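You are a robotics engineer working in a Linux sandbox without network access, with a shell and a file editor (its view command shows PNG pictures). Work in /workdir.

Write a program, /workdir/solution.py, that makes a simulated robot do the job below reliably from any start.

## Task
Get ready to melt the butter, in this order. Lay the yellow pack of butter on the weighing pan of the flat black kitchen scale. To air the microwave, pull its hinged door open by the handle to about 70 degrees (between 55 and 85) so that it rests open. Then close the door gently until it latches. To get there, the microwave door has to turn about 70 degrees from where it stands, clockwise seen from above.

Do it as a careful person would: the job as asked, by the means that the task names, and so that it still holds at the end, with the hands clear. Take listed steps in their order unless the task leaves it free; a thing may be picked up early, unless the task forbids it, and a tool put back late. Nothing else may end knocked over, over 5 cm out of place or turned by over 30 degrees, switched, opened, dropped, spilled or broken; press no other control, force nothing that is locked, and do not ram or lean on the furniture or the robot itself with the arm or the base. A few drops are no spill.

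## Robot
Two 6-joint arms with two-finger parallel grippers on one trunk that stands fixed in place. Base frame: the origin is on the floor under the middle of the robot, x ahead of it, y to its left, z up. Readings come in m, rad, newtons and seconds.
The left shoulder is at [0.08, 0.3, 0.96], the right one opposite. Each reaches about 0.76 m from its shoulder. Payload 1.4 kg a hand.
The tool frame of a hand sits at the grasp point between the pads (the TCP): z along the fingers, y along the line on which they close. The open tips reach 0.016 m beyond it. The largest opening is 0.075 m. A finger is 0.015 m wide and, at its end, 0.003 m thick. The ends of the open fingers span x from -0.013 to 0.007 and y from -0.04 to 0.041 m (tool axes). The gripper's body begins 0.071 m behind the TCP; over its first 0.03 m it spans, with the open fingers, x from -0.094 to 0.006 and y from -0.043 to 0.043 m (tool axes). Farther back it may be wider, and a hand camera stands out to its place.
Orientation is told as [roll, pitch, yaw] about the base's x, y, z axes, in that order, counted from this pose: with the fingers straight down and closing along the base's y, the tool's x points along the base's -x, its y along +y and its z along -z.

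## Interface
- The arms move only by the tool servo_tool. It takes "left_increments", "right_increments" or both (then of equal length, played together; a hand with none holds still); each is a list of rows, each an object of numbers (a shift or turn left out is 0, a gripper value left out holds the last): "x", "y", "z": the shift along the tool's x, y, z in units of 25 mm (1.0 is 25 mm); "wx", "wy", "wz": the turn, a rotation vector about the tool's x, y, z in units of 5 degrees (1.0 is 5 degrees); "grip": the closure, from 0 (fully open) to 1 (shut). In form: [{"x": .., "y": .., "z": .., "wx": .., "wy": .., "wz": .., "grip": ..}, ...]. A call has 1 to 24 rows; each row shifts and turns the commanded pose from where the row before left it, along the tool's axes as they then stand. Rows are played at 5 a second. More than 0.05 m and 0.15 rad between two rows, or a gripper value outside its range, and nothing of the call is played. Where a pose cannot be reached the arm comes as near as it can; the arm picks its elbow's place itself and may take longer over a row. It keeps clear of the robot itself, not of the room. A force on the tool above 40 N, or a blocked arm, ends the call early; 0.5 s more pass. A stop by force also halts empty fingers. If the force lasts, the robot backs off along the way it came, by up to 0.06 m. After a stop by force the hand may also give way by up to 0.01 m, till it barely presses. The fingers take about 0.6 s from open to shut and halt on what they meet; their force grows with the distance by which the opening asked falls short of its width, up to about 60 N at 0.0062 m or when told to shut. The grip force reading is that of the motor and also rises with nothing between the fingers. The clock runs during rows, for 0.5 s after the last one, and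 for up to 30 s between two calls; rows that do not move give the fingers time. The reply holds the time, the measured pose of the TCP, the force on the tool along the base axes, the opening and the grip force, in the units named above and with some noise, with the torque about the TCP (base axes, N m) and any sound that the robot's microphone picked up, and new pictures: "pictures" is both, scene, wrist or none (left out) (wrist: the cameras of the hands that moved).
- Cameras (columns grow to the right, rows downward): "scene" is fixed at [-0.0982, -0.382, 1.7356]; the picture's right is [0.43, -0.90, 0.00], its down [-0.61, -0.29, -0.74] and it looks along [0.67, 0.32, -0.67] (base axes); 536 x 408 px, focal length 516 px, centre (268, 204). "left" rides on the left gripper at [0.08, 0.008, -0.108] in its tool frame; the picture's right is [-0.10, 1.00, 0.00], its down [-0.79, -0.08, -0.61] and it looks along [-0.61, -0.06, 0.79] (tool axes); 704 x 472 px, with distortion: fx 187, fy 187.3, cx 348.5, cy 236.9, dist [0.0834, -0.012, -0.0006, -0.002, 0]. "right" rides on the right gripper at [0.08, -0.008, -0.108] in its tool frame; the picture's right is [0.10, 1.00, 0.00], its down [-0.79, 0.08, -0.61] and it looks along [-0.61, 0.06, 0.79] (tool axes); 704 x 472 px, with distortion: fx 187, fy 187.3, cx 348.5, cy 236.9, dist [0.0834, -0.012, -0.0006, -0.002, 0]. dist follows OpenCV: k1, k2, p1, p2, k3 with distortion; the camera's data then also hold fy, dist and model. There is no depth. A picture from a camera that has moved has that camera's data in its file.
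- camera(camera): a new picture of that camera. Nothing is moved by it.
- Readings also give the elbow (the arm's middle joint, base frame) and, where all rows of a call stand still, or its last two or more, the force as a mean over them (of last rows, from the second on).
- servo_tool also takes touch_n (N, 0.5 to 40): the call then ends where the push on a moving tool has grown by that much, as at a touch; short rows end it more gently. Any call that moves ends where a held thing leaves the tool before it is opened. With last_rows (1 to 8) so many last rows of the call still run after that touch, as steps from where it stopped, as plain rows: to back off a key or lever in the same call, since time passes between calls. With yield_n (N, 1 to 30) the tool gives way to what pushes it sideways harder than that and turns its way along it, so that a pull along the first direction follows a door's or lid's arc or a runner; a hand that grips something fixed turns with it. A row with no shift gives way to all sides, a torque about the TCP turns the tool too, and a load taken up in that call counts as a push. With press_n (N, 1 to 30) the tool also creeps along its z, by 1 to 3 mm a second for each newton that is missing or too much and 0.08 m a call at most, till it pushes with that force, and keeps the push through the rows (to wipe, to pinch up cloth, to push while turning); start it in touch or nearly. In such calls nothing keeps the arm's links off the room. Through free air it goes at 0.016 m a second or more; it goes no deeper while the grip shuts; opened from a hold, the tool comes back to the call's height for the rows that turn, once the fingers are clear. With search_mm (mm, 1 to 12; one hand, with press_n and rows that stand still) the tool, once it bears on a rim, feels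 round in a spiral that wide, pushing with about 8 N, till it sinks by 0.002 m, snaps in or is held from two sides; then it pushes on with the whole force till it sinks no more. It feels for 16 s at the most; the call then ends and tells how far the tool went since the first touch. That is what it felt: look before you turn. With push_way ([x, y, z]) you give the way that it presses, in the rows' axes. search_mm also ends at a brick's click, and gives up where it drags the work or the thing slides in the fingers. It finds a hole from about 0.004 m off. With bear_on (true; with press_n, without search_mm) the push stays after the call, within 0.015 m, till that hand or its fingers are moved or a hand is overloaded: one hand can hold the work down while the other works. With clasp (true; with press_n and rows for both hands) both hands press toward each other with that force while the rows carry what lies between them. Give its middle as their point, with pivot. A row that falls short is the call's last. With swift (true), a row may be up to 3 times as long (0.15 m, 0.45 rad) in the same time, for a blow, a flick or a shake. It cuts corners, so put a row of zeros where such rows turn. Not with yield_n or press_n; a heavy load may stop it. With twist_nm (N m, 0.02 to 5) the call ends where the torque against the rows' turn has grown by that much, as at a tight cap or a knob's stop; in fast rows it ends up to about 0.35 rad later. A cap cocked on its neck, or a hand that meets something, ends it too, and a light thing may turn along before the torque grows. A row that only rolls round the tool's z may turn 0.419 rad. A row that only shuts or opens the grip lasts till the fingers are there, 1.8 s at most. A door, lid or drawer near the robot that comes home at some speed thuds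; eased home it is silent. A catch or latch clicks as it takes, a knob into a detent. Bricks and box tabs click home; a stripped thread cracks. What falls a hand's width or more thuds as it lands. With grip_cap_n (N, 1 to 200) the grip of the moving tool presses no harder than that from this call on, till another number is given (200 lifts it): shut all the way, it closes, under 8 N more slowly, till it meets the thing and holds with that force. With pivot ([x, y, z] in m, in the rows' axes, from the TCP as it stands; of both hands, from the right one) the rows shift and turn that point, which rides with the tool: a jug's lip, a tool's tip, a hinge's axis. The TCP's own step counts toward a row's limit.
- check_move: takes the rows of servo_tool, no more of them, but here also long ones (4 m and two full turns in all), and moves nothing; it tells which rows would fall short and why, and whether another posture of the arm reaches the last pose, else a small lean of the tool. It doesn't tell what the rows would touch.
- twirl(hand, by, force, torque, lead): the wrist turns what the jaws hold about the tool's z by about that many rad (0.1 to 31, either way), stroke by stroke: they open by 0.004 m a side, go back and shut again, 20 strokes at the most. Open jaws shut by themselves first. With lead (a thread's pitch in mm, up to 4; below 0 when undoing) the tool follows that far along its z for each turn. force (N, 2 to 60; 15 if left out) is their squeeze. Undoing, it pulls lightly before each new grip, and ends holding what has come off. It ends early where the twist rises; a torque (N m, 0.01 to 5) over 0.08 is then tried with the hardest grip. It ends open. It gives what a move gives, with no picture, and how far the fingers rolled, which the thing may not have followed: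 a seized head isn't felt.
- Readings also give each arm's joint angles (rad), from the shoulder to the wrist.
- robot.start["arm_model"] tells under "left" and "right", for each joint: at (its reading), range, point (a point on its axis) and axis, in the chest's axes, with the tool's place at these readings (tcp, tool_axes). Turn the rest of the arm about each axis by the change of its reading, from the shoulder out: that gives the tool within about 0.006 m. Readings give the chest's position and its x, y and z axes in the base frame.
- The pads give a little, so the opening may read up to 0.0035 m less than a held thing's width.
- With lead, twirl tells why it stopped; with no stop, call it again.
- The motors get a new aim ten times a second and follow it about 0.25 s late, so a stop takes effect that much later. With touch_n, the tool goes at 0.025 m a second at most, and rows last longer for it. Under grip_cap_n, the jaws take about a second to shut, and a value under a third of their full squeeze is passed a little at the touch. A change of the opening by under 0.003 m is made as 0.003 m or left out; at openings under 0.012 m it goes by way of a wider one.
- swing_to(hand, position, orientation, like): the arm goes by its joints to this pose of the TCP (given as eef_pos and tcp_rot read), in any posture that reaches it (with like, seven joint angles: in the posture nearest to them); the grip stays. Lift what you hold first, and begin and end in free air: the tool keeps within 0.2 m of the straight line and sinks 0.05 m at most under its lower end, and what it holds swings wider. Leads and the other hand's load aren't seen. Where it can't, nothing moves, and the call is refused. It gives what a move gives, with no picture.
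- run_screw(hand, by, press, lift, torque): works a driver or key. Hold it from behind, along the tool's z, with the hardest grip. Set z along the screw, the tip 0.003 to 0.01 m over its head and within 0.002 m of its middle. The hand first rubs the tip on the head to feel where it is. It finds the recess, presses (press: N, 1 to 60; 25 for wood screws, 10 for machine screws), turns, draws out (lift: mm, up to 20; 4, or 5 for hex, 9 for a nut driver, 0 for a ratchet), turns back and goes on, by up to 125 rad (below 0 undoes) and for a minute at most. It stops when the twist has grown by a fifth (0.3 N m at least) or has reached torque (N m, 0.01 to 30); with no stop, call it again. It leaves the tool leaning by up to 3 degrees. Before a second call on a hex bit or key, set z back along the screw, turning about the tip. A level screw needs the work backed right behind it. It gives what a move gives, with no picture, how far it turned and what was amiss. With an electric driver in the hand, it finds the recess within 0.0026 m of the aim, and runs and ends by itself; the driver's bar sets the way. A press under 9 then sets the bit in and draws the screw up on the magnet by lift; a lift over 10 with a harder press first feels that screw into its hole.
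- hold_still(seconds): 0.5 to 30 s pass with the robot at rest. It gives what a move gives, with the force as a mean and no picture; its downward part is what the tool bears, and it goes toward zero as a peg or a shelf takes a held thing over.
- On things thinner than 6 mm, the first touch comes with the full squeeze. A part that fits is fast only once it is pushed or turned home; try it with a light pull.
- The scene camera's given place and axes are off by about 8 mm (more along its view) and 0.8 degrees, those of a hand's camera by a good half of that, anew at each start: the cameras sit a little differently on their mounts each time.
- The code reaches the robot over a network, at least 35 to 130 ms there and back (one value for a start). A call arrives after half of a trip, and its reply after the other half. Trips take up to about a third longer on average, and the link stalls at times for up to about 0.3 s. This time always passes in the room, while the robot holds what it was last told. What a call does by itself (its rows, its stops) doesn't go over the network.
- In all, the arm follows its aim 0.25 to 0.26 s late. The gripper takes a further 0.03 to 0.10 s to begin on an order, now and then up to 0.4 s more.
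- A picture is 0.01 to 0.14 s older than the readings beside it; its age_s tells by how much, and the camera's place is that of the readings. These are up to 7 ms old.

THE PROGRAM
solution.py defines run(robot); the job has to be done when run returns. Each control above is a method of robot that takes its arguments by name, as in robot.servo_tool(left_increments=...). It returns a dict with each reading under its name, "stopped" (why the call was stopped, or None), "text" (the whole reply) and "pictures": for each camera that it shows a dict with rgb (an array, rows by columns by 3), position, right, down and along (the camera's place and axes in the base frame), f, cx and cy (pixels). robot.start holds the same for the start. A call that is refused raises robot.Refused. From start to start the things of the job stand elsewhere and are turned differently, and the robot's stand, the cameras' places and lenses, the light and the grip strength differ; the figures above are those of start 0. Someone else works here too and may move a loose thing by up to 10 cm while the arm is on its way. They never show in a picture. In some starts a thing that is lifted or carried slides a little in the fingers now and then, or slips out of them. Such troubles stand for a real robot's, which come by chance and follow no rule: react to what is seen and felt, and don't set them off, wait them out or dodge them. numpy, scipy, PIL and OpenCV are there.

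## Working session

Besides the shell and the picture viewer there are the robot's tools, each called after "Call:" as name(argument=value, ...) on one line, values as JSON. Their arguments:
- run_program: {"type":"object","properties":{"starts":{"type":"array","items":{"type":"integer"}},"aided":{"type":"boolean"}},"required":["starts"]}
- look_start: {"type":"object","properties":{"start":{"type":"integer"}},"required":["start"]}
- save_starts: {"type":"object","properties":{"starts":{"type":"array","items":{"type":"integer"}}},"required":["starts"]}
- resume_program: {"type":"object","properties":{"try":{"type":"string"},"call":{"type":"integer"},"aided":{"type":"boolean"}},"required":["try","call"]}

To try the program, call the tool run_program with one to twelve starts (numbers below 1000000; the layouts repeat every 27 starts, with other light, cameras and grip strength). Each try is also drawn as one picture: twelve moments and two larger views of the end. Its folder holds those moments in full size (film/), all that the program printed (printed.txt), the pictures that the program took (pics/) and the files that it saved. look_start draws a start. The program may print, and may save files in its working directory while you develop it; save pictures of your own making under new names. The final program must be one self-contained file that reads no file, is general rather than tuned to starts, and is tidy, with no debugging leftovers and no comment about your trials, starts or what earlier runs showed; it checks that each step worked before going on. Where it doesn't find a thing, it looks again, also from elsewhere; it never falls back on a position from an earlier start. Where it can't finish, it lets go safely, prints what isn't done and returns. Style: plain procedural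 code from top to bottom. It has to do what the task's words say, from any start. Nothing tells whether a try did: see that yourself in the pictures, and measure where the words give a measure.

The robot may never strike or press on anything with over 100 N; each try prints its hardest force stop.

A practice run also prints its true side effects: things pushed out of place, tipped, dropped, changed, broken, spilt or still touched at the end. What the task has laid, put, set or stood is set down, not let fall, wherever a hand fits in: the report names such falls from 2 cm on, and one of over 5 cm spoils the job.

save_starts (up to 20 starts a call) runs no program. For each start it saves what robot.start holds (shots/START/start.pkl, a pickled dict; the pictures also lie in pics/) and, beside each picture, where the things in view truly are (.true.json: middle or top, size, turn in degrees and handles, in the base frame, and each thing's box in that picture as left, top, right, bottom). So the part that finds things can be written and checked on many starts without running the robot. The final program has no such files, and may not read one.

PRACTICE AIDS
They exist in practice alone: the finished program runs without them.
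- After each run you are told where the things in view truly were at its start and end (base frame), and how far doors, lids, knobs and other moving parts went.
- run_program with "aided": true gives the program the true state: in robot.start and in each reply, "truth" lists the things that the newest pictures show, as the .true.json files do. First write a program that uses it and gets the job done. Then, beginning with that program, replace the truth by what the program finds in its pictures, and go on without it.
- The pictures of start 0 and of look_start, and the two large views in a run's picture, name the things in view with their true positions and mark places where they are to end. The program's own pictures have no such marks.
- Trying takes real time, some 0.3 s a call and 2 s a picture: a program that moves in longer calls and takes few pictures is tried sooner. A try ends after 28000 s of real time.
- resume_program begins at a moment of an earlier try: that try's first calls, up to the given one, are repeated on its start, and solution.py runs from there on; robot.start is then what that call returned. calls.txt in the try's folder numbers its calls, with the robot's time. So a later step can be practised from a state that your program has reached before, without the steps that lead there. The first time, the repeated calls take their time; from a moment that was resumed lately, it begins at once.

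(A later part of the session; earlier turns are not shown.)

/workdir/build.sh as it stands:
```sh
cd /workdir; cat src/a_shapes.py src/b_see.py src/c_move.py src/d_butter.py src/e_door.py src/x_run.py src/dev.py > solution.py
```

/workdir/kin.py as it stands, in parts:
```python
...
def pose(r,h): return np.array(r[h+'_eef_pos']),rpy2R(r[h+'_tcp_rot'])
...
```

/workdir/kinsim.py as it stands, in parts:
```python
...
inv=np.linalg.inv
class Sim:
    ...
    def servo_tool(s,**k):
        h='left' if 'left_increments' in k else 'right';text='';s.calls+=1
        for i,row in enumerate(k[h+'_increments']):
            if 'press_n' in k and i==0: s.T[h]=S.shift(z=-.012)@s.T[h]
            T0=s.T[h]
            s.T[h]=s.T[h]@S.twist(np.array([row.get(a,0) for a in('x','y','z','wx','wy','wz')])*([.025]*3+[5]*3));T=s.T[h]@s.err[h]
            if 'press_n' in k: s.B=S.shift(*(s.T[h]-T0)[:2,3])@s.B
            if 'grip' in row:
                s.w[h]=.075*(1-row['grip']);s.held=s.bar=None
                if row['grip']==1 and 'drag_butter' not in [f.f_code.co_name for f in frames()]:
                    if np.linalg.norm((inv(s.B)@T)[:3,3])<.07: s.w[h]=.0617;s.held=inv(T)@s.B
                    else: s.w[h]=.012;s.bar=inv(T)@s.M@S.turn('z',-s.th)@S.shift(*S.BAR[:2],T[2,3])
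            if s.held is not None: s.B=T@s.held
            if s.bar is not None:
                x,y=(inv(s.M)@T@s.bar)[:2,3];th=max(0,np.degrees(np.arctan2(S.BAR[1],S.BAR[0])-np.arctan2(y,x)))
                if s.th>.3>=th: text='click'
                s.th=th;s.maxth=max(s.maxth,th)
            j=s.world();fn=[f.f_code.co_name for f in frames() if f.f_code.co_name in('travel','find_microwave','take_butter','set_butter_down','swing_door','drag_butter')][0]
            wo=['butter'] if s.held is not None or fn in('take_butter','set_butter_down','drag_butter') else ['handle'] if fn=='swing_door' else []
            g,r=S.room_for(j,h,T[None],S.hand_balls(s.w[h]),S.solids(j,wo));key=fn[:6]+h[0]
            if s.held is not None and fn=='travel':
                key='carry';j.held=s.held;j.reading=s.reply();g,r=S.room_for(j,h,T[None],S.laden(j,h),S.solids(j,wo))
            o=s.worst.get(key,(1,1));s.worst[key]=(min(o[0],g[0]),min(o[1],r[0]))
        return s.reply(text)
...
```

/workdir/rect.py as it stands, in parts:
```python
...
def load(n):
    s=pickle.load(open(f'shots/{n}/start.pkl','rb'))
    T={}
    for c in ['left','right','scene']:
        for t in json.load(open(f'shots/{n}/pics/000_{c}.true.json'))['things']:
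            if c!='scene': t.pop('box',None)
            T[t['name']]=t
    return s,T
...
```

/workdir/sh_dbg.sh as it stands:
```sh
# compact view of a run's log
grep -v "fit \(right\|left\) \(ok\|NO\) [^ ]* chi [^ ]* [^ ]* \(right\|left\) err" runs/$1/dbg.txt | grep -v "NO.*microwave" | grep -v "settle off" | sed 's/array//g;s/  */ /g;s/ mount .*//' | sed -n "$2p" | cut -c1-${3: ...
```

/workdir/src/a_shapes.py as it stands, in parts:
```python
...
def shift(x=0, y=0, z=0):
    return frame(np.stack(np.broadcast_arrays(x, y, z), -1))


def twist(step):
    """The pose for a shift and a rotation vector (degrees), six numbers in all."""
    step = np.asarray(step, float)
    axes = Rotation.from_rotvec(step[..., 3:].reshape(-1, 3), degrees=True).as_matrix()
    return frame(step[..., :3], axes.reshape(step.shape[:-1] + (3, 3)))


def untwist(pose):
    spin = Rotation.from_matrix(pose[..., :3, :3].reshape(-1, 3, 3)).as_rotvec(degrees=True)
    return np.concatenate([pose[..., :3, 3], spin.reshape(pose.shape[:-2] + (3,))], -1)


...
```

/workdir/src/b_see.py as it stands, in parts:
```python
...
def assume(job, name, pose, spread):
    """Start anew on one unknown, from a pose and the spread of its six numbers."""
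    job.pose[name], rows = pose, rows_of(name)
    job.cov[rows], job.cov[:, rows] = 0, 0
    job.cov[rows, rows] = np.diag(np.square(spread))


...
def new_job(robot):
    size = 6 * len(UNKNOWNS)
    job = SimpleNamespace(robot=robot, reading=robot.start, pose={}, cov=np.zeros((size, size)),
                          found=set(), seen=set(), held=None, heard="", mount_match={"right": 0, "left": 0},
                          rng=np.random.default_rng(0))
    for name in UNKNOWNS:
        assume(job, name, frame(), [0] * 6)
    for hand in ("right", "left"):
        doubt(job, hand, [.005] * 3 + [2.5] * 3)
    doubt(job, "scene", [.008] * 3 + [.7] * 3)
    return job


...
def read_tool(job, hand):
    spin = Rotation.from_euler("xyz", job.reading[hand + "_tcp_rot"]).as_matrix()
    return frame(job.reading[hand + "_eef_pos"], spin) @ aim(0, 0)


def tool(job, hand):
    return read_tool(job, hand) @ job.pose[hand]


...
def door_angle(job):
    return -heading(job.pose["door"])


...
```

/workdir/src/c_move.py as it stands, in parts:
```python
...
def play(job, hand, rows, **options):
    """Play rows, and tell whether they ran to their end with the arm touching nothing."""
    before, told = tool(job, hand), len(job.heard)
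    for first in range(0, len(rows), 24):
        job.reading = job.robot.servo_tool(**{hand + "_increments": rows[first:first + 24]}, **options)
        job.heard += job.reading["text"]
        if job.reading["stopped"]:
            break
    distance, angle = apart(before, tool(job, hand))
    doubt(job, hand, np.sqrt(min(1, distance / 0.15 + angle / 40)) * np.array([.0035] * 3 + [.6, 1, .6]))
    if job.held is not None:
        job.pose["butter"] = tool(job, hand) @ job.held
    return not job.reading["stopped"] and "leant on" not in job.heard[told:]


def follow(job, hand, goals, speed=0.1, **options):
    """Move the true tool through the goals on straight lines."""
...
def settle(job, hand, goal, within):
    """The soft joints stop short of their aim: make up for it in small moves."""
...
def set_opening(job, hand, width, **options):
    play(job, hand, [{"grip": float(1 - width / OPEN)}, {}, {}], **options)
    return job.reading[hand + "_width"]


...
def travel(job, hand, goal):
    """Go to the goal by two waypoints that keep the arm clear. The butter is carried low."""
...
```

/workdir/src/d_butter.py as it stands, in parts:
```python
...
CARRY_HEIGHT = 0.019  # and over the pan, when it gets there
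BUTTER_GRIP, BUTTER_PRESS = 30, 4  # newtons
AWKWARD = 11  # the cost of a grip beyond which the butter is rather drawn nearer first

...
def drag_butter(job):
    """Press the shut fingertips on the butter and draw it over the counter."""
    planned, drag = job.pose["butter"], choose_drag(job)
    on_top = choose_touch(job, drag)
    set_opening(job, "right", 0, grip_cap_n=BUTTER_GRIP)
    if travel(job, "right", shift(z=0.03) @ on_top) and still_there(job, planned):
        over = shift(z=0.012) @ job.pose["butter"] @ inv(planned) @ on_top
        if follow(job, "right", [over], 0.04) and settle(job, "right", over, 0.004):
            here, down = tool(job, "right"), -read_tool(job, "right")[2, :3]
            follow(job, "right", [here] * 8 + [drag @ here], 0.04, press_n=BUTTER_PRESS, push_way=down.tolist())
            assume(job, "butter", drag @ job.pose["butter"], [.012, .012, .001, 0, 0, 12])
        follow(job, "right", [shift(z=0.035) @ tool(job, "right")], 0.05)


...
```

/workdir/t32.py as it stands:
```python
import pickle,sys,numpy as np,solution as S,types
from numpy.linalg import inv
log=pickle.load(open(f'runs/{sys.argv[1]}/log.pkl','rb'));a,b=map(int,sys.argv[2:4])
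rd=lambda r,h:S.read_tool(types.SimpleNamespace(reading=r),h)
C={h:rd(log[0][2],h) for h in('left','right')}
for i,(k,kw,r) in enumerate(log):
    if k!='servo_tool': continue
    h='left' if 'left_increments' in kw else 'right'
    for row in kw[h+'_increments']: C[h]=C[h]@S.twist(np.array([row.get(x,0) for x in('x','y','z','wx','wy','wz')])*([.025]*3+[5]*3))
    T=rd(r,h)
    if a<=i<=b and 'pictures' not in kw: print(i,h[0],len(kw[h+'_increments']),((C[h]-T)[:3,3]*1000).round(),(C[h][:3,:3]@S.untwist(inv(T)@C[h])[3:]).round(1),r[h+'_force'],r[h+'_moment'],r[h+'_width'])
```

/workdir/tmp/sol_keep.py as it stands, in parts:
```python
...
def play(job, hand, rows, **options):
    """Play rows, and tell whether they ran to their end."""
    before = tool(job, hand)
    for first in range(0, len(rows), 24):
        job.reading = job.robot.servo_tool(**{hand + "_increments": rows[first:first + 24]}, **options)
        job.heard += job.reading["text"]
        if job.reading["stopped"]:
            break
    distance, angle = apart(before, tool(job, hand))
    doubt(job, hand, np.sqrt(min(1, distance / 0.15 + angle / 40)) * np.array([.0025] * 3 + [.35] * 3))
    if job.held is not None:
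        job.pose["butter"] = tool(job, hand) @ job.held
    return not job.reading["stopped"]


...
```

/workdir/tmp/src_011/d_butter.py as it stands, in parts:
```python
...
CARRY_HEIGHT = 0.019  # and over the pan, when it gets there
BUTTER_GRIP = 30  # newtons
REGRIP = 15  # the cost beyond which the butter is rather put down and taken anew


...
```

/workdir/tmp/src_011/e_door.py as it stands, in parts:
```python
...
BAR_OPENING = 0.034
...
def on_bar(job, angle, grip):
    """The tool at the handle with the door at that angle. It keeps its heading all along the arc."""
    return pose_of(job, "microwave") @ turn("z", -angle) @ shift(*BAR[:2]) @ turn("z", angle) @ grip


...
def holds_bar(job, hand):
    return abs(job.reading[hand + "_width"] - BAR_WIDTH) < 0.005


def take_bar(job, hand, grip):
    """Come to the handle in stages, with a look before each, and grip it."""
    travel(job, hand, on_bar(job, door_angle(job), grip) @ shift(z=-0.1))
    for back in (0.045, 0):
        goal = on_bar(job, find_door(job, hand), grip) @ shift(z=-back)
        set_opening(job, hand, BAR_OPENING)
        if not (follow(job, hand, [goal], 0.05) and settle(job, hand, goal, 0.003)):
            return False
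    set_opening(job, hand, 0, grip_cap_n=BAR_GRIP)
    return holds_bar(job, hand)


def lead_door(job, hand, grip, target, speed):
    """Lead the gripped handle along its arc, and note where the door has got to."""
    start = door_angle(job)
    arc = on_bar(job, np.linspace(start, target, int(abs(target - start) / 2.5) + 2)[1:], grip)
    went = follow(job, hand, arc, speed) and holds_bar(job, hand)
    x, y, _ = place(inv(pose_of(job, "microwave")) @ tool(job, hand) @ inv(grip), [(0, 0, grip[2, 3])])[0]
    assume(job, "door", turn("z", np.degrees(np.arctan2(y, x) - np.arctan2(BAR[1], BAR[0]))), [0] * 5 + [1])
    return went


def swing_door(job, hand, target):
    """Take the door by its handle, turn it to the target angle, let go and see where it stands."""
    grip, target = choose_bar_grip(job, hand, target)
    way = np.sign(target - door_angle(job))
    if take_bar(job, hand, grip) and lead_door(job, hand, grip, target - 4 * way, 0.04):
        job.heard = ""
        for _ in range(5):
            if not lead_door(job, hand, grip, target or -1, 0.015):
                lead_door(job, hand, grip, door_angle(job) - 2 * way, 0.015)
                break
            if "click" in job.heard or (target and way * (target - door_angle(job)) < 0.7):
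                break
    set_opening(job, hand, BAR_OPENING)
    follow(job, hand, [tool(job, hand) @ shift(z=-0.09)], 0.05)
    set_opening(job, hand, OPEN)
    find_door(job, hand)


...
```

```bash
cd /workdir && python3 - <<'E'
import pickle,glob
for f in sorted(glob.glob('runs/*/log.pkl')):
    log=pickle.load(open(f,'rb'))
    for i,(k,kw,r) in enumerate(log):
        t=r.get('text','')
        if 'reach' in t or r.get('stopped') or 'leant' in t:
            print(f[5:-8],i,r['stopped'],'|',[l for l in t.split('\n') if not l.startswith(('time','left_','right_','chest','right joints','left joints'))])
E
python3 t32.py 012_start3 0 200 | awk '{print}' | cut -c1-140 | tail -55
```

```text
119 r 20 [-7. 11. 61.] [-0.6 -0.1  2. ] [-3.6, -4.4, -1.2] [0.09, -0.12, -0.29] 0.0117
120 r 15 [-8. 11. 59.] [-1.3  0.   1.9] [1.1, -2.8, 0.1] [0.1, 0.05, -0.25] 0.0117
121 r 3 [-3. -1. 61.] [-0.6 -0.2  0.5] [-1.6, -1.2, 0.7] [0.05, -0.06, -0.05] 0.0338
122 r 10 [-4. -4. 74.] [ 0.3 -1.7 -0.1] [4.8, 3.8, -0.7] [0.0, 0.05, 0.01] 0.0338
123 r 3 [-4. -3. 73.] [ 0.6 -1.7  0.3] [4.2, 2.6, -1.1] [-0.03, 0.0, 0.04] 0.0746
125 r 18 [-5. -5. 65.] [-0.  -1.2  0.4] [-1.0, 1.3, -2.4] [0.02, -0.07, -0.08] 0.0746
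126 l 18 [ 0. -4. -0.] [-0.2 -0.2 -0.7] [-7.3, 2.7, 1.1] [0.08, 0.05, 0.03] 0.0749
128 l 3 [ 0. -3. -1.] [-0.1 -0.  -0.4] [-5.1, 0.9, 0.0] [0.03, -0.02, -0.01] 0.0343
129 l 7 [ 2. -1. -5.] [ 0.6  0.4 -0.2] [-8.1, 3.8, 0.5] [-0.05, -0.01, -0.07] 0.0343
130 l 1 [ 2. -0. -6.] [0.3 0.4 0. ] [-5.7, 2.6, 0.2] [-0.07, -0.05, 0.0] 0.0343
132 l 3 [ 2.  0. -6.] [0.3 0.4 0.1] [-4.2, 2.2, 0.2] [-0.05, -0.01, 0.02] 0.0343
133 l 5 [ 1. -3. -7.] [0.1 0.7 0.1] [-8.2, 3.7, 0.0] [-0.06, -0.1, -0.02] 0.0343
134 l 1 [ 1. -2. -6.] [-0.   0.6  0.2] [-4.4, 1.4, 0.8] [0.05, 0.01, 0.03] 0.0343
135 l 3 [ 1. -1. -7.] [0.3 0.3 0.4] [-4.0, 1.9, 0.4] [-0.04, 0.1, 0.03] 0.0112
136 l 24 [-2.  5. -5.] [ 0.7  0.2 -0.6] [-0.9, -2.4, 0.3] [-0.13, 0.18, -0.16] 0.0112
137 l 9 [ 3. 15. -5.] [ 0.7 -0.   1.4] [-10.6, -3.5, 0.7] [0.09, 0.03, -0.19] 0.0112
138 l 15 [ 3. 24. -4.] [ 0.9 -0.5  1.7] [-1.4, -5.5, -0.2] [-0.09, 0.24, -0.12] 0.0112
139 l 3 [ 3. 30. -3.] [ 1.  -1.   2.2] [5.0, -6.1, 1.3] [-0.04, 0.58, -0.15] 0.0112
140 l 3 [ 2. 35. -2.] [ 1.2 -1.4  2.4] [1.2, -7.9, 0.4] [-0.14, 0.45, -0.12] 0.0112
141 l 3 [-0. -2. -2.] [ 0.3 -0.6 -0.5] [0.1, 1.1, 0.4] [-0.03, 0.1, 0.04] 0.0343
142 l 9 [-2.  3.  7.] [ 0.6 -1.6 -0. ] [8.3, 1.1, -1.7] [-0.06, 0.13, 0.02] 0.0343
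143 l 3 [-3.  4.  8.] [ 0.7 -1.9 -0. ] [-1.2, -0.3, 0.0] [0.01, 0.04, 0.01] 0.0749
147 l 18 [-1.  1.  9.] [ 0.5 -0.9 -0.2] [-0.8, -1.0, -1.4] [-0.01, -0.05, 0.07] 0.0749
149 l 3 [-1.  1.  7.] [ 0.3 -1.  -0.1] [2.4, 1.3, -1.2] [-0.01, -0.02, 0.04] 0.0341
150 l 6 [ 3. -1. -6.] [-0.2  0.5  0.5] [-10.3, -2.8, 0.7] [0.0, -0.08, -0.06] 0.0341
151 l 2 [ 2. -1. -9.] [-0.2  0.7  0.4] [-5.7, -0.7, 0.9] [0.03, -0.06, -0.08] 0.0341
152 l 1 [  2.  -1. -12.] [-0.3  0.9  0.3] [0.5, 0.9, 1.9] [0.0, 0.06, -0.07] 0.0341
153 l 1 [ 1. -1. -7.] [ 0.1  0.1 -0.1] [-3.9, -1.2, 1.2] [-0.03, 0.04, -0.01] 0.0341
154 l 1 [ 1. -1. -2.] [ 0.2 -0.4 -0.1] [-1.1, 0.2, 0.2] [-0.01, 0.0, 0.0] 0.0341
155 l 1 [ 1. -1. -2.] [ 0.1 -0.2 -0.1] [6.6, 2.6, -2.0] [0.01, 0.0, -0.08] 0.0341
157 l 3 [ 1. -1. -1.] [ 0.1 -0.2 -0.1] [1.3, 0.2, -0.2] [-0.01, -0.01, 0.03] 0.0341
158 l 5 [ 2. -1. -8.] [-0.1  0.3  0.2] [-1.1, 0.4, 0.3] [-0.03, 0.05, -0.07] 0.0341
159 l 1 [  2.  -1. -11.] [-0.4  0.5  0.4] [-0.7, -0.5, 1.6] [-0.07, 0.05, -0.05] 0.0341
160 l 3 [  2.  -2. -11.] [ 0.1  0.5 -0. ] [-2.7, -0.8, 2.4] [0.0, 0.03, -0.02] 0.0117
161 l 24 [  1.  -5. -12.] [1.4 1.4 0.4] [-1.5, 2.3, -0.2] [-0.22, 0.08, 0.17] 0.012
162 l 14 [  2.  -1. -12.] [0.7 0.9 0.3] [-4.6, 1.5, -0.2] [-0.09, 0.02, 0.11] 0.0117
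163 l 8 [  3.  -0. -14.] [1.2 1.2 0.4] [-9.5, 3.5, 1.2] [-0.17, -0.01, 0.12] 0.0117
164 l 3 [  3.  -0. -12.] [0.9 1.  0.3] [-5.1, 2.3, 1.4] [-0.07, -0.09, -0.08] 0.0338
165 l 9 [-1.  2.  8.] [-0.3 -0.7 -0.3] [8.1, -2.5, -3.0] [0.07, 0.09, 0.07] 0.0338
166 l 3 [-1.  2.  9.] [-0.4 -0.9 -0.2] [0.3, 0.4, -0.7] [-0.04, -0.04, 0.02] 0.0746
168 l 18 [-3.  1. -4.] [0.3 0.6 0.3] [2.1, 0.6, 1.6] [-0.1, -0.05, -0.12] 0.0746
169 l 1 [-2. -0. -5.] [0.3 0.5 0.3] [-0.1, 1.5, 0.8] [-0.03, 0.01, -0.04] 0.0746
170 r 18 [-4. -0. 62.] [-0.1 -0.7  0.2] [-6.0, -7.5, -0.9] [0.1, -0.01, 0.04] 0.0746
172 r 3 [-4. -1. 62.] [-0.1 -0.6  0.1] [-0.5, -1.5, 0.5] [0.0, -0.03, 0.03] 0.0343
173 r 6 [-0. -1. 61.] [-0.  -0.4  0.3] [-6.1, -5.1, -0.9] [0.01, -0.05, -0.07] 0.0343
174 r 1 [-0. -2. 62.] [ 0.1 -0.3  0.6] [-5.5, -3.3, -0.7] [0.02, -0.05, -0.02] 0.0343
176 r 3 [-0. -2. 62.] [ 0.1 -0.3  0.6] [-5.5, -4.1, -0.8] [0.04, -0.01, -0.05] 0.0343
177 r 5 [ 1. -2. 62.] [ 0.4 -0.6  0.2] [-10.8, -6.0, -1.7] [-0.02, -0.07, -0.05] 0.0343
178 r 3 [-1. -2. 63.] [-0.  -0.8  0.5] [0.1, 0.7, 1.4] [-0.01, 0.13, -0.06] 0.0117
179 r 20 [ 1. -2. 64.] [ 0.1 -0.8  0.5] [-7.4, -2.7, -0.8] [0.07, -0.05, 0.08] 0.0112
180 r 12 [ 2. -3. 66.] [ 0.4 -1.5  0.7] [-14.9, -4.0, -2.6] [0.14, -0.27, 0.17] 0.0112
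181 r 3 [ 1. -3. 63.] [ 0.1 -0.7  0.3] [-5.2, -0.4, -0.4] [-0.02, 0.05, -0.06] 0.0343
182 r 10 [-5. -2. 75.] [ 0.3 -1.6  0.1] [7.7, 2.0, 0.8] [0.04, 0.05, 0.04] 0.0343
183 r 3 [-4. -1. 75.] [ 0.4 -1.6  0.2] [3.2, 0.2, -1.1] [0.05, 0.04, 0.01] 0.0746
185 r 15 [-2. -5. 62.] [ 0.4 -0.8  0.5] [-2.0, 1.4, -2.6] [-0.04, -0.02, -0.09] 0.0746Traceback (most recent call last):
  File "<stdin>", line 4, in <module>
ValueError: too many values to unpack (expected 3)
```

```bash
cd /workdir && python3 - <<'E'
import pickle,glob
for f in sorted(glob.glob('runs/*/log.pkl')):
    log=pickle.load(open(f,'rb'))
    for i,e in enumerate(log):
        if len(e)!=3: continue
        k,kw,r=e
        t=r.get('text','')
        if 'reach' in t or r.get('stopped') or 'leant' in t:
            print(f[5:-8],i,r['stopped'],'|',[l[:330] for l in t.split('\n') if not l.startswith(('time','left_','right_','chest','right joints','left joints'))])
E
```

```text
008_start8 35 None | ['the left forearm leant on something, up to 8 N']
008_start8 36 None | ['the left forearm leant on something, up to 19 N']
008_start8 37 None | ['the left forearm leant on something, up to 29 N']
008_start8 38 None | ['the left forearm leant on something, up to 33 N', 'hardest press of base, trunk or arm so far: 33 N']
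008_start8 39 None | ['the left forearm leant on something, up to 36 N', 'hardest press of base, trunk or arm so far: 36 N']
008_start8 40 None | ['the left forearm leant on something, up to 42 N', 'hardest press of base, trunk or arm so far: 42 N']
008_start8 41 stopped in row 4 (left hand): the arm was blocked; the commanded pose is now the measured one | ['the left forearm leant on something, up to 42 N', 'hardest press of base, trunk or arm so far: 42 N', 'stops so far: 1', 'stopped in row 4 (left hand): the arm was blocked; the commanded pose is now the measured one']
008_start8 42 None | ['the left forearm leant on something, up to 7 N', 'hardest press of base, trunk or arm so far: 42 N', 'stops so far: 1']
008_start8 43 None | ['the left forearm leant on something, up to 7 N', 'hardest press of base, trunk or arm so far: 42 N', 'stops so far: 1']
008_start8 44 None | ['the left forearm leant on something, up to 7 N', 'hardest press of base, trunk or arm so far: 42 N', 'stops so far: 1']
008_start8 46 None | ['the left forearm leant on something, up to 6 N', 'hardest press of base, trunk or arm so far: 42 N', 'stops so far: 1']
008_start8 59 None | ["left hand out of reach, approached as far as the arm can: row 1 (row 1: the arm can't take that pose from this posture; short by 0.0 m and 0.052 rad)", 'hardest press of base, trunk or arm so far: 42 N', 'stops so far: 1']
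009_start8 90 stopped in row 5 (left hand): the force on the tool passed its limit at 46 N (the readings are from after the stop); the commanded pose is now the measured one | ['stops so far: 1, the hardest at 46 N', 'stopped in row 5 (left hand): the force on the tool passed its limit at 46 N (the readings are from after the stop); the commanded pose is now the measured one']
009_start8 104 stopped in row 5 (left hand): the force on the tool passed its limit at 45 N (the readings are from after the stop); the commanded pose is now the measured one | ['stops so far: 2, the hardest at 46 N', 'stopped in row 5 (left hand): the force on the tool passed its limit at 45 N (the readings are from after the stop); the commanded pose is now the measured one']
009_start8 119 stopped in row 5 (left hand): the force on the tool passed its limit at 40 N (the readings are from after the stop); the commanded pose is now the measured one | ['stops so far: 3, the hardest at 46 N', 'stopped in row 5 (left hand): the force on the tool passed its limit at 40 N (the readings are from after the stop); the commanded pose is now the measured one']
009_start8 135 None | ["left hand out of reach, approached as far as the arm can: row 1 (row 1: the arm can't take that pose from this posture; short by 0.0 m and 0.052 rad)", 'stops so far: 3, the hardest at 46 N']
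010_start0 66 None | ["left hand out of reach, approached as far as the arm can: row 1 (row 1: the arm can't take that pose from this posture; short by 0.0 m and 0.052 rad)"]
010_start18 51 None | ['the left forearm leant on something, up to 21 N']
010_start22 25 None | ["right hand out of reach, approached as far as the arm can: row 1 (row 1: the arm can't take that pose from this posture; short by 0.0 m and 0.07 rad)"]
010_start22 42 None | ['right hand out of reach, approached as far as the arm can: row 1 (row 1: the arm is stretched; short by 0.0 m and 0.07 rad)']
011_start2 19 None | ["right hand out of reach, approached as far as the arm can: row 9 (row 9: the arm can't take that pose from this posture; short by 0.008 m and 0.052 rad)"]
011_start2 20 None | ['right hand out of reach, approached as far as the arm can: row 2 (row 2: the arm is stretched; short by 0.01 m and 0.017 rad)']
011_start2 21 None | ['right hand out of reach, approached as far as the arm can: row 2 (row 2: the arm is stretched; short by 0.009 m and 0.017 rad)']
011_start2 22 None | ['right hand out of reach, approached as far as the arm can: row 2 (row 2: the arm is stretched; short by 0.01 m and 0.017 rad)']
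011_start2 23 None | ['right hand out of reach, approached as far as the arm can: row 2 (row 2: the arm is stretched; short by 0.009 m and 0.017 rad)']
011_start2 24 None | ['right hand out of reach, approached as far as the arm can: row 2 (row 2: the arm is stretched; short by 0.009 m and 0.017 rad)']
011_start24 80 None | ["left hand out of reach, approached as far as the arm can: row 1 (row 1: the arm can't take that pose from this posture; short by 0.0 m and 0.052 rad)"]
011_start8 87 None | ["left hand out of reach, approached as far as the arm can: row 1 (row 1: the arm can't take that pose from this posture; short by 0.0 m and 0.07 rad)"]
```

```bash
cd /workdir && grep -n -B6 -A8 "out of reach" runs/011_start8/dbg.txt | grep -v "fit \(right\|left\) \(ok\|NO\) [^ ]* chi [^ ]* [^ ]* \(right\|left\) err" | cut -c1-170; python3 t32.py 011_start8 84 92;  python3 - <<'E'
import pickle
log=pickle.load(open('/workdir/runs/011_start8/log.pkl','rb'))
for i in (86,87,88): print(log[i][2]['left_joint angles'], log[i][2]['time'])
E
```

```text
84 l 24 [  2.  -2. -10.] [ 2.   0.7 -0.4] [-6.8, 5.2, -1.1] [-0.32, 0.01, 0.11] 0.0116
85 l 2 [  3.  -2. -10.] [ 2.2  0.6 -0.4] [-6.4, 5.2, -0.2] [-0.27, 0.0, 0.16] 0.0116
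86 l 10 [  1.  -0. -16.] [ 3.5  0.7 -0.1] [-5.9, 5.2, 0.5] [-0.43, -0.12, 0.08] 0.0114
87 l 3 [  2.   1. -17.] [ 3.8  0.7 -0.2] [-1.2, 0.6, -0.9] [0.01, -0.03, -0.01] 0.0344
88 l 9 [-3.  2. 13.] [ 3.3 -0.1 -0.1] [4.1, -3.4, -0.9] [0.07, 0.06, -0.08] 0.0344
89 l 3 [-3.  2. 13.] [ 3.3 -0.1  0. ] [4.2, -3.7, -1.2] [0.01, 0.03, -0.05] 0.0745
91 l 18 [-5.  9. 25.] [ 4.   1.7 -0.2] [-0.1, -0.3, 1.8] [-0.02, -0.02, 0.02] 0.0745
92 l 1 [-3.  9. 26.] [ 4.   1.6 -0.1] [0.2, -1.0, 1.0] [0.01, -0.03, 0.01] 0.0745
[0.77, 0.859, 0.0, 1.19, -0.532, 1.897, 0.051] 211.3
[0.771, 0.857, 0.0, 1.19, -0.532, 1.899, 0.054] 213.2
[0.826, 0.595, 0.0, 1.751, -0.815, 1.951, 0.054] 215.7
```

```bash
cd /workdir && python3 - <<'E'
import re
def sub(f,a,b):
    s=open(f).read(); assert s.count(a)==1,(f,a,s.count(a)); open(f,'w').write(s.replace(a,b))
sub('src/d_butter.py','BUTTER_GRIP, BUTTER_PRESS = 30, 4  # newtons\n','BUTTER_GRIP = 30  # newtons\nPRESS_DEPTH = 0.04  # the soft arm presses with a few newtons when its aim lies this far under the fingertips\n')
sub('src/d_butter.py','''            here, down = tool(job, "right"), -read_tool(job, "right")[2, :3]
            follow(job, "right", [here] * 8 + [drag @ here], 0.04, press_n=BUTTER_PRESS, push_way=down.tolist())
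            assume(job, "butter", drag @ job.pose["butter"], [.012, .012, .001, 0, 0, 12])
        follow(job, "right", [shift(z=0.035) @ tool(job, "right")], 0.05)
''','''            pressed = shift(z=-0.012 - PRESS_DEPTH) @ over
            follow(job, "right", [pressed, drag @ pressed, drag @ over], 0.04)
            assume(job, "butter", drag @ job.pose["butter"], [.012, .012, .001, 0, 0, 12])
        above = shift(z=0.03) @ tool(job, "right")
        follow(job, "right", [above], 0.05)
        settle(job, "right", above, 0.01)
''')
sub('src/c_move.py','''    before, told = tool(job, hand), len(job.heard)
    for first in range(0, len(rows), 24):
        job.reading = job.robot.servo_tool(**{hand + "_increments": rows[first:first + 24]}, **options)
        job.heard += job.reading["text"]
        if job.reading["stopped"]:
            break
''','''    before = tool(job, hand)
    for first in range(0, len(rows), 24):
        job.reading = job.robot.servo_tool(**{hand + "_increments": rows[first:first + 24]}, **options)
        job.heard += job.reading["text"]
        hindered = job.reading["stopped"] or any(sign in job.reading["text"] for sign in ("leant on", "out of reach"))
        if hindered:
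            break
''')
sub('src/c_move.py','''    return not job.reading["stopped"] and "leant on" not in job.heard[told:]
''','''    return not hindered
''')
sub('src/e_door.py','''    travel(job, hand, on_bar(job, door_angle(job), grip) @ shift(z=-0.1))
    for back''','''    if not travel(job, hand, on_bar(job, door_angle(job), grip) @ shift(z=-0.1)):
        return False
    for back''')
sub('src/e_door.py','''    """Lead the gripped handle along its arc, and note where the door has got to."""
''','''    """Lead the gripped handle along its arc. Note where the door has got to, and how far the arm lags."""
''')
sub('src/e_door.py','''    went = follow(job, hand, arc, speed) and holds_bar(job, hand)
''','''    went = follow(job, hand, arc, speed) and holds_bar(job, hand)
    job.lag = went * (job.lag + untwist(inv(tool(job, hand)) @ arc[-1]))
''')
sub('src/e_door.py','''    way = np.sign(target - door_angle(job))
''','''    way, job.lag = np.sign(target - door_angle(job)), np.zeros(6)
''')
sub('src/e_door.py','''                break
    set_opening(job, hand, BAR_OPENING)
''','''                break
        # The strained arm would fling the door on: relax it before the fingers open.
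        follow(job, hand, [tool(job, hand) @ twist(-job.lag)], 0.04)
    set_opening(job, hand, BAR_OPENING)
''')
sub('src/b_see.py','found=set(), seen=set(), held=None, heard="", mount_match={"right": 0, "left": 0},\n                          rng=np.random.default_rng(0))','found=set(), seen=set(), held=None, heard="", lag=np.zeros(6),\n                          mount_match={"right": 0, "left": 0}, rng=np.random.default_rng(0))')
s=open('kinsim.py').read()
s=s.replace("            if 'press_n' in k and i==0: s.T[h]=S.shift(z=-.012)@s.T[h]\n","")
s=s.replace("            if 'press_n' in k: s.B=S.shift(*(s.T[h]-T0)[:2,3])@s.B\n","""            if s.w[h]<.001 and s.held is None:
                tip=(T@S.shift(z=.016))[2,3]
                if tip<.95:
                    s.B=S.shift(*(s.T[h]-T0)[:2,3])@s.B;T=S.shift(z=.95-tip)@T
""")
open('kinsim.py','w').write(s)
E
sh build.sh; cat t29.py; (python3 t29.py 0 > tmp/t29_0.txt 2>&1 &) ; python3 t29.py 1 > tmp/t29_1.txt 2>&1; sleep 20; cut -c1-200 tmp/t29_?.txt
```

```text
import kinsim,solution as S,pickle,sys,time,numpy as np
S.air_microwave=S.shut_microwave=lambda j:None
cases=pickle.load(open('tmp/hard.pkl','rb'))+[(3,S.shift(.778,-.08,.91)@S.turn('z',-176))]
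for q,(n,B) in enumerate(cases):
    if q%2!=int(sys.argv[1]): continue
    s=kinsim.Sim(n,q,0);s.B=B;t=time.time();S._DBG.clear();S.print=lambda m:print(q,n,m[:4] if m[0]=='D' else m,end=' ')
    S._run0(s);print('calls %d'%s.calls,' '.join('%s %.0f/%.0f'%(k,v[0]*1000,v[1]*1000) for k,v in s.worst.items()),'%.0fs'%(time.time()-t))
    for l in S._DBG:
        if 'butter grip' in l or 'butter drag' in l: print(__import__('re').sub(r'(\.\d{3})\d+',r'\1',l)[:150])
0 14 Done calls 20 find_mr 38/20 travelr 24/15 drag_br 21/20 take_br 11/15 carry 14/41 set_bur 13/83 27s
   butter grip (array([-13.,  -0.,  -6.]), array([ 0.022, -0.    ,  0.034 ]), 65.0, 375.736, 8.125)
   butter drag ((-0.12, -0.099, 5.307), [0.0, 10.0, 60.0, -50.0, 0.026, 0.018, 1.874])
   butter grip (array([ 0., -0.,  0.]), array([0.   , 0.   , 0.029]), 55.0, 1.976, 0.0)
2 17 Done calls 20 find_mr 31/21 travelr 23/36 drag_br 23/40 take_br 14/36 carry 16/40 set_bur 12/26 33s
   butter grip (array([10.,  0., -2.]), array([-0.022,  0.    ,  0.029 ]), 55.0, 122.376, 0.0)
   butter drag ((-0.039, 0.020, 2.030), [0.0, -20.0, 50.0, 0.0, 0.023, 0.037, 0.694])
   butter grip (array([0., 0., 0.]), array([0.   , 0.   , 0.029]), 45.0, 1.512, 0.0)
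4 3 Done calls 21 find_mr 39/21 travelr 22/21 drag_br 21/22 take_br 15/22 carry 15/33 set_bur 13/53 21s
   butter grip (array([ 2., -0., 10.]), array([ 0.03 , -0.   ,  0.029]), 55.0, 122.864, 0.0)
   butter drag ((-0.079, 2.775e-17, 3.099), [0.0, 0.0, 70.0, 50.0, 0.021, 0.021, 2.194])
   butter grip (array([ 0., -0.,  0.]), array([0.   , 0.   , 0.029]), 55.0, 1.700, 0.0)
6 19 Done calls 21 find_mr 37/21 travelr 19/14 drag_br 19/20 take_br 15/14 carry 13/66 set_bur 13/126 27s
   butter grip (array([-15.,   1.,  -2.]), array([0.   , 0.   , 0.029]), 55.0, 116.530, 0.0)
   butter drag ((-0.079, -0.059, 4.913), [0.0, -30.0, 45.0, 0.0, 0.019, 0.017, 0.651])
   butter grip (array([-6.,  0., -4.]), array([0.   , 0.   , 0.029]), 55.0, 3.201, 0.0)
8 25 Done calls 21 find_mr 36/21 travelr 26/13 drag_br 36/28 take_br 21/13 carry 16/29 set_bur 11/75 31s
   butter grip (array([-15.,   1.,  -2.]), array([0.   , 0.   , 0.029]), 55.0, 119.516, 0.0)
   butter drag ((-0.079, -0.039, 5.830), [0.0, -10.0, 45.0, 0.0, 0.036, 0.025, 0.562])
   butter grip (array([-6.,  0., -3.]), array([-0.007,  0.    ,  0.034 ]), 60.0, 3.841, 0.0)
10 3 Done calls 21 find_mr 35/21 travelr 23/24 drag_br 28/25 take_br 13/17 carry 13/28 set_bur 13/48 20s
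   butter grip (array([ 3., -0., 10.]), array([ 0.03 , -0.   ,  0.034]), 60.0, 131.835, 0.0)
   butter drag ((-0.079, -0.019, 3.260), [0.0, 0.0, 75.0, 50.0, 0.028, 0.024, 2.396])
   butter grip (array([ 0., -0.,  0.]), array([ 0.007, -0.    ,  0.029 ]), 55.0, 2.000, 0.0)
1 3 Done calls 21 find_mr 33/21 travelr 23/15 drag_br 22/17 take_br 14/18 carry 12/30 set_bur 14/73 22s
   butter grip (array([-3., -0.,  6.]), array([ 0.03 , -0.   ,  0.034]), 65.0, 9.372, 8.125)
   butter drag ((-0.059, -0.059, 3.228), [0.01, 10.0, 70.0, 25.0, 0.022, 0.015, 2.187])
   butter grip (array([ 0., -0.,  0.]), array([ 0.007, -0.    ,  0.034 ]), 55.0, 2.218, 0.0)
3 21 Done calls 20 find_mr 38/19 travelr 22/33 drag_br 22/43 take_br 12/33 carry 16/54 set_bur 11/39 39s
   butter grip (array([11., -0.,  8.]), array([-0.03 ,  0.   ,  0.034]), 55.0, 127.667, 0.0)
   butter drag ((-0.039, 0.040, 2.326), [0.0, -50.0, 50.0, 0.0, 0.022, 0.041, 0.694])
   butter grip (array([0., 0., 0.]), array([0.   , 0.   , 0.029]), 35.0, 1.450, 0.0)
5 6 Done calls 20 find_mr 68/21 travelr 20/16 drag_br 19/50 take_br 9/16 carry 15/65 set_bur 7/37 33s
   butter grip (array([-15.,   1.,  -5.]), array([0.007, 0.    , 0.024 ]), 45.0, 146.505, 0.570)
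   butter drag ((-0.059, 0.080, 7.001), [0.0, 0.0, 45.0, 0.0, 0.019, 0.107, 0.588])
   butter grip (array([10.,  0., -0.]), array([-0.007,  0.    ,  0.029 ]), 45.0, 5.727, 0.0)
7 17 Done calls 21 find_mr 36/21 travelr 13/14 drag_br 19/16 take_br 13/32 carry 14/49 set_bur 13/39 26s
   butter grip (array([13., -0.,  6.]), array([-0.007,  0.    ,  0.034 ]), 65.0, 175.634, 8.125)
   butter drag ((-0.12, -0.019, 4.021), [0.0, 10.0, 55.0, 0.0, 0.02, 0.014, 1.121])
   butter grip (array([ 0., -0.,  0.]), array([0.   , 0.   , 0.029]), 50.0, 1.590, 0.0)
9 0 Done calls 20 find_mr 38/21 travelr 22/18 drag_br 22/20 take_br 14/21 carry 12/31 set_bur 12/43 27s
   butter grip (array([12., -0.,  7.]), array([0.   , 0.   , 0.034]), 60.0, 144.020, 0.0)
   butter drag ((-0.099, 2.775e-17, 3.412), [0.0, 10.0, 60.0, -50.0, 0.022, 0.018, 1.87])
   butter grip (array([-0.,  0.,  0.]), array([0.   , 0.   , 0.029]), 45.0, 1.512, 0.0)
11 3 Done calls 20 find_mr 26/21 travelr 24/24 drag_br 19/25 take_br 13/13 carry 14/24 set_bur 11/90 15s
   butter grip (array([-6.,  0., -3.]), array([ 0.03 , -0.   ,  0.034]), 60.0, 131.101, 0.0)
   butter drag ((-0.079, 2.775e-17, 3.518), [0.0, 20.0, 70.0, -75.0, 0.019, 0.024, 2.655])
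   butter grip (array([ 0., -0.,  0.]), array([ 0.007, -0.    ,  0.029 ]), 55.0, 2.268, 0.0)
```

Call:
resume_program(try="011_start3", call=17, aided=true)

```text
start 3: the program ran to its end; ended at 314 s after 123 calls; force stops 0; side effects: none; picture: runs/013_start3/film.png
truly, at the start (base frame, m): butter pack middle [0.731, -0.132, 0.93], turned -176.0 degrees; kitchen scale pan top [0.642, -0.43, 0.928], turned -135.0 degrees; microwave door middle [0.893, -0.078, 1.061], turned to 0.0 degrees (shut 0.0, open 100.0); kitchen scale tare button middle [0.53, -0.395, 0.929], slid to -0.0 (shut 0.0, open 0.002); oven temperature dial middle [0.576, -0.081, 0.816], turned to -0.0 degrees (shut 0.0, open 260.0); kitchen scale middle [0.629, -0.417, 0.919], turned -135.0 degrees; microwave start button middle [0.692, -0.255, 0.959], slid to -0.0 (shut 0.0, open 0.002); microwave stop button middle [0.724, -0.224, 0.959], slid to -0.0 (shut 0.0, open 0.002); microwave time dial middle [0.702, -0.233, 1.067], turned to -0.0 degrees (shut 0.0, open 330.0); oven mode dial middle [0.816, 0.159, 0.816], turned to 0.0 degrees (shut 0.0, open 270.0)
truly, at the end (base frame, m): butter pack middle [0.643, -0.428, 0.948], turned -178.0 degrees; kitchen scale pan top [0.642, -0.43, 0.928], turned -135.0 degrees; microwave door middle [0.893, -0.078, 1.061], turned to -0.0 degrees (shut 0.0, open 100.0); kitchen scale tare button middle [0.53, -0.395, 0.929], slid to -0.0 (shut 0.0, open 0.002); kitchen scale middle [0.629, -0.417, 0.919], turned -135.0 degrees; microwave time dial middle [0.702, -0.233, 1.067], turned to -0.0 degrees (shut 0.0, open 330.0); microwave start button middle [0.692, -0.255, 0.959], slid to -0.0 (shut 0.0, open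 0.002); microwave stop button middle [0.724, -0.224, 0.959], slid to -0.0 (shut 0.0, open 0.002); oven temperature dial middle [0.576, -0.081, 0.816], turned to -0.0 degrees (shut 0.0, open 260.0)
truly, parts that move: microwave door turns from 0 (shut) to 100 (open) degrees: 0 at the start, 0 to 69.8 on the way, -0 at the end; kitchen scale tare button slides from 0 (shut) to 2 (open) mm: -0 at the start, -0 to -0 on the way, -0 at the end; oven temperature dial turns from 0 (shut) to 260 (open) degrees: -0 at the start, -0 to -0 on the way, -0 at the end; microwave start button slides from 0 (shut) to 2 (open) mm: -0 at the start, -0 to -0 on the way, -0 at the end; microwave stop button slides from 0 (shut) to 2 (open) mm: -0 at the start, -0 to -0 on the way, -0 at the end; microwave time dial turns from 0 (shut) to 330 (open) degrees: -0 at the start, -0 to -0 on the way, -0 at the end; oven mode dial turns from 0 (shut) to 270 (open) degrees: 0 at the start, 0 to 0 on the way, 0 at the end; oven door turns from 0 (shut) to 88 (open) degrees: -0 at the start, -0 to -0 on the way, -0 at the end
Done: the butter is on the scale, and the microwave is aired and latched.
```

```bash
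cd /workdir && sh sh_dbg.sh 013_start3 1,62 150; python3 t32.py 013_start3 0 16
```

```text
 #1 t43.2 right 1rows [ 0.4264 -0.1992 1.0924] F [-0.6, -0.1, 2.1] w 0.0749 0.0 
 #2 t45.6 right 9rows [ 0.3713 -0.2954 1.1377] F [0.6, 1.3, 1.4] w 0.0749 0.1 
 #3 fit right ok 99/99 chi 3 0.8s microwave [ 1.0237 0.0518 -0. ] -136.0 door -0.0 right err [ 0.1 -0.7 -0.6] [ 1.1 0.3 -2.8]
 #4 t50.0 right 9rows [ 0.3792 -0.3311 1.0899] F [-4.4, 0.4, -5.7] w 0.0749 0.0 
 settled True 0.005 [ 0.9 -1.8 -0.9 0.3 -0.6 -0.1]
 #5 fit right ok 42/43 chi 0 0.6s microwave [ 1.021 0.0567 -0.0001] -135.6 door -0.0 right err [ 0.2 -0.7 -1.3] [ 0.6 0.3 -2.9]
 #5 fit right ok 67/67 chi 5 0.5s scale [ 0.6289 -0.42 0.9099] -135.3 
 #6 fit scene ok 64/66 chi 2 0.7s microwave [ 1.0139 0.0647 -0. ] -134.8 door -0.0 
 #6 fit scene NO 36/67 chi 3 0.8s butter [ 0.7485 -0.0944 0.91 ] -134.8 tilt 0 
 #6 fit scene NO 45/88 chi 3 0.7s butter [ 0.7485 -0.0944 0.91 ] -134.8 tilt 0 
 #6 fit scene NO 35/71 chi 10 0.7s butter [ 0.8162 -0.0518 0.91 ] -134.8 tilt 0 
 #6 fit scene NO 36/72 chi 7 0.7s butter [ 0.8162 -0.0518 0.91 ] -134.8 tilt 0 
 #6 fit scene NO 36/70 chi 3 0.7s butter [ 0.7952 -0.107 0.91 ] -134.8 tilt 0 
 #6 fit scene NO 39/80 chi 3 0.7s butter [ 0.7952 -0.107 0.91 ] -134.8 tilt 0 
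 #7 t59.2 right 6rows [ 0.4233 -0.2018 1.0866] F [-3.2, -1.6, -3.3] w 0.0749 0.0 
 settled True 0.005 [ 2.9 -2.8 0.7 -0.5 0.7 -0. ]
 #8 fit right ok 102/104 chi 0 0.7s microwave [ 1.0134 0.0647 -0.0001] -134.9 door -0.0 right err [ 2.9 -0.9 -4.7] [ 0.3 0.4 -3.4]
 #8 fit right ok 72/79 chi 4 0.9s butter [ 0.774 -0.0778 0.9099] -174.3 tilt 0 
 butter grip (([-10., 0., 3.]), ([ 0.03 , -0. , 0.034]), 60.0, 144.94711863561528, 0.0)
 butter drag ((-0.09999999999999999, 2.7755575615628914e-17, 3.5999999999999996), [0.0, -10.0, 75.0, 75.0, 0.023, 0.02, 2.814])
 #9 t70.9 right 3rows [ 0.4258 -0.2013 1.088 ] F [-0.7, -1.1, -0.9] w 0.0 32.6 
 #10 t75.2 right 18rows [ 0.7642 -0.0799 0.992 ] F [-15.0, -6.6, -1.2] w 0.0 33.0 
 #11 t76.2 right 2rows [ 0.7651 -0.0808 0.9873] F [1.4, 0.4, 1.1] w 0.0 33.2 
 settled True 0.005 [-0.8 3.7 -0.2 -0.3 -0.1 0.1]
 #12 fit right ok 67/67 chi 2 0.6s microwave [1.0112 0.0658 0.0004] -134.5 door -0.0 right err [ 3.1 -6.4 -4.4] [ 0.1 0.2 -3.9]
 #12 fit right ok 88/88 chi 0 0.3s butter [ 0.775 -0.0799 0.9101] -175.6 tilt 0 
 #13 t79.0 right 2rows [ 0.766 -0.0799 0.9718] F [-0.7, -2.2, 0.0] w 0.0 32.9 
 settled True 0.004 [-0. 0.4 0.5 -0.2 0. 0. ]
 #14 t84.4 right 24rows [ 0.6721 -0.0803 0.9605] F [4.6, 1.0, -0.9] w 0.0 33.1 
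 #15 t85.7 right 3rows [ 0.6672 -0.0815 0.962 ] F [-2.5, -1.9, -1.8] w 0.0 33.3 
 #16 t86.9 right 3rows [ 0.6662 -0.0816 0.9786] F [-0.4, -0.4, -3.1] w 0.0 33.4 
 #17 t87.9 right 2rows [ 0.6663 -0.0813 0.9935] F [5.2, 1.2, -2.0] w 0.0 33.1 
 settled True 0.01 [-0.3 1.2 -1.3 0.2 0.1 -0.5]
 #18 fit right ok 113/116 chi 0 0.6s microwave [1.0117 0.0656 0.0003] -134.6 door -0.0 right err [ 1.3 -6.6 -3.7] [ 0. 0.1 -4.1]
 #18 fit right ok 88/88 chi 8 0.3s butter [ 0.7094 -0.0799 0.9103] -176.5 tilt 0 
 butter grip (([ 0., -0., 0.]), ([ 0.0225, -0. , 0.034 ]), 60.0, 4.9721090029223, 0.0)
 #19 t96.2 right 15rows [ 0.6404 -0.0775 1.0181] F [-0.1, -0.1, -0.2] w 0.0 33.3 
 #20 t97.2 right 2rows [ 0.6412 -0.0769 1.006 ] F [-5.4, -3.2, 0.6] w 0.0 32.7 
 settled True 0.005 [-2.9 0.5 -1.2 -0.1 -0.3 0.1]
 #21 t98.8 right 3rows [ 0.6413 -0.0761 1.0045] F [0.2, 0.3, 1.6] w 0.0746 0.1 
 #22 fit right ok 122/122 chi 2 0.6s microwave [1.0112 0.0654 0.0005] -134.5 door -0.0 right err [ 3.4 -2.5 -3.8] [ 0.1 0.5 -4. ]
 #22 fit right ok 48/49 chi 0 0.3s butter [ 0.7121 -0.0802 0.9104] -176.3 tilt 0 
 #23 t102.4 right 5rows [ 0.6651 -0.0794 0.9713] F [-7.8, -3.1, -0.8] w 0.0746 0.0 
 #24 t103.2 right 1rows [ 0.67 -0.0804 0.9764] F [-8.6, -3.2, -2.3] w 0.0746 0.1 
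 settled True 0.004 [-1.5 0.4 0.4 0.1 -0.1 0.1]
 #25 fit right ok 93/94 chi 2 0.6s microwave [1.0113 0.0652 0.0006] -134.6 door -0.0 right err [ 4.6 0.4 -4.2] [ 0. 0.4 -4.1]
 #25 fit right ok 46/47 chi 0 0.3s butter [ 0.7121 -0.0805 0.9103] -176.5 tilt 0 
 #26 t106.8 right 5rows [ 0.6942 -0.082 0.9458] F [-8.8, -2.9, -1.1] w 0.0746 0.0 
 settled True 0.0025 [ 0.9 0.6 -1.4 -0.1 0.1 -0.1]
 #27 t108.6 right 3rows [ 0.6958 -0.082 0.9478] F [-0.9, 0.0, 1.2] w 0.0619 29.7 
 #28 t109.8 right 3rows [ 0.6937 -0.0831 0.95 ] F [-13.7, -5.6, -4.6] w 0.0619 29.3 
 #29 t110.8 right 2rows [ 0.6923 -0.0828 0.9519] F [0.1, 1.2, -1.5] w 0.0619 29.8 
 #30 t111.8 right 2rows [ 0.6925 -0.0821 0.952 ] F [-12.4, -5.2, -5.8] w 0.0619 29.4 
 #31 t112.9 right 2rows [ 0.6954 -0.0825 0.9548] F [1.9, 0.7, -2.9] w 0.0619 29.7 
 #32 t113.9 right 2rows [ 0.6956 -0.0828 0.9602] F [4.5, 2.2, -2.9] w 0.0619 29.3 
 settled True 0.005 [ 3.2 -0.8 1.5 -0.1 0.4 -0. ]
 #33 fit right ok 53/56 chi 1 0.6s microwave [1.0113 0.0651 0.0006] -134.6 door -0.0 right err [ 6.9 1.2 -4. ] [-0. 0.8 -4. ]
 #33 fit right ok 32/32 chi 0 0.5s butter [ 0.7098 -0.0808 0.9219] -177.6 tilt 1 
 #34 t122.4 right 24rows [ 0.5969 -0.3557 0.9852] F [-6.0, 2.6, -2.3] w 0.0619 29.5 
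 #35 t124.2 right 6rows [ 0.6237 -0.4275 0.9886] F [-10.1, 2.9, -4.5] w 0.0619 29.3 
 #36 t125.2 right 2rows [ 0.6286 -0.4341 0.988 ] F [-6.4, 2.2, -4.5] w 0.0619 29.4 
 settled True 0.005 [-1.8 -1.1 -1.6 0.1 -0.1 0.7]
1 r 1 [-0. -0.  0.] [ 0. -0. -0.] [-0.6, -0.1, 2.1] [0.03, 0.06, 0.05] 0.0749
2 r 9 [-1. -5.  2.] [ 0.1 -1.2  0.2] [0.6, 1.3, 1.4] [0.02, 0.06, -0.08] 0.0749
4 r 9 [ 1. -3.  2.] [ 0.4 -0.6  0.2] [-4.4, 0.4, -5.7] [0.01, -0.08, -0.07] 0.0749
7 r 6 [1. 1. 6.] [ 0.2 -1.4 -0.1] [-3.2, -1.6, -3.3] [0.04, 0.04, 0.05] 0.0749
9 r 3 [-1.  0.  4.] [ 0.1 -0.9  0.1] [-0.7, -1.1, -0.9] [-0.01, -0.03, -0.01] 0.0
10 r 18 [0. 0. 1.] [ 0.2 -0.5 -0.1] [-15.0, -6.6, -1.2] [0.01, -0.06, 0.03] 0.0
11 r 2 [-0.  0. -3.] [ 0.2 -0.2 -0. ] [1.4, 0.4, 1.1] [-0.04, 0.03, 0.01] 0.0
13 r 2 [-0. -0. -2.] [ 0.3 -0.1 -0.1] [-0.7, -2.2, 0.0] [-0.03, 0.04, 0.12] 0.0
14 r 24 [ -7.   0. -14.] [-2.4  3.3  0.8] [4.6, 1.0, -0.9] [0.07, -0.14, -0.03] 0.0
15 r 3 [-2.  1.  7.] [-0.8  0.4  0.8] [-2.5, -1.9, -1.8] [0.1, -0.12, -0.01] 0.0
16 r 3 [-1.  2. 20.] [ 0.3 -1.6  0.7] [-0.4, -0.4, -3.1] [0.09, -0.08, -0.01] 0.0
```

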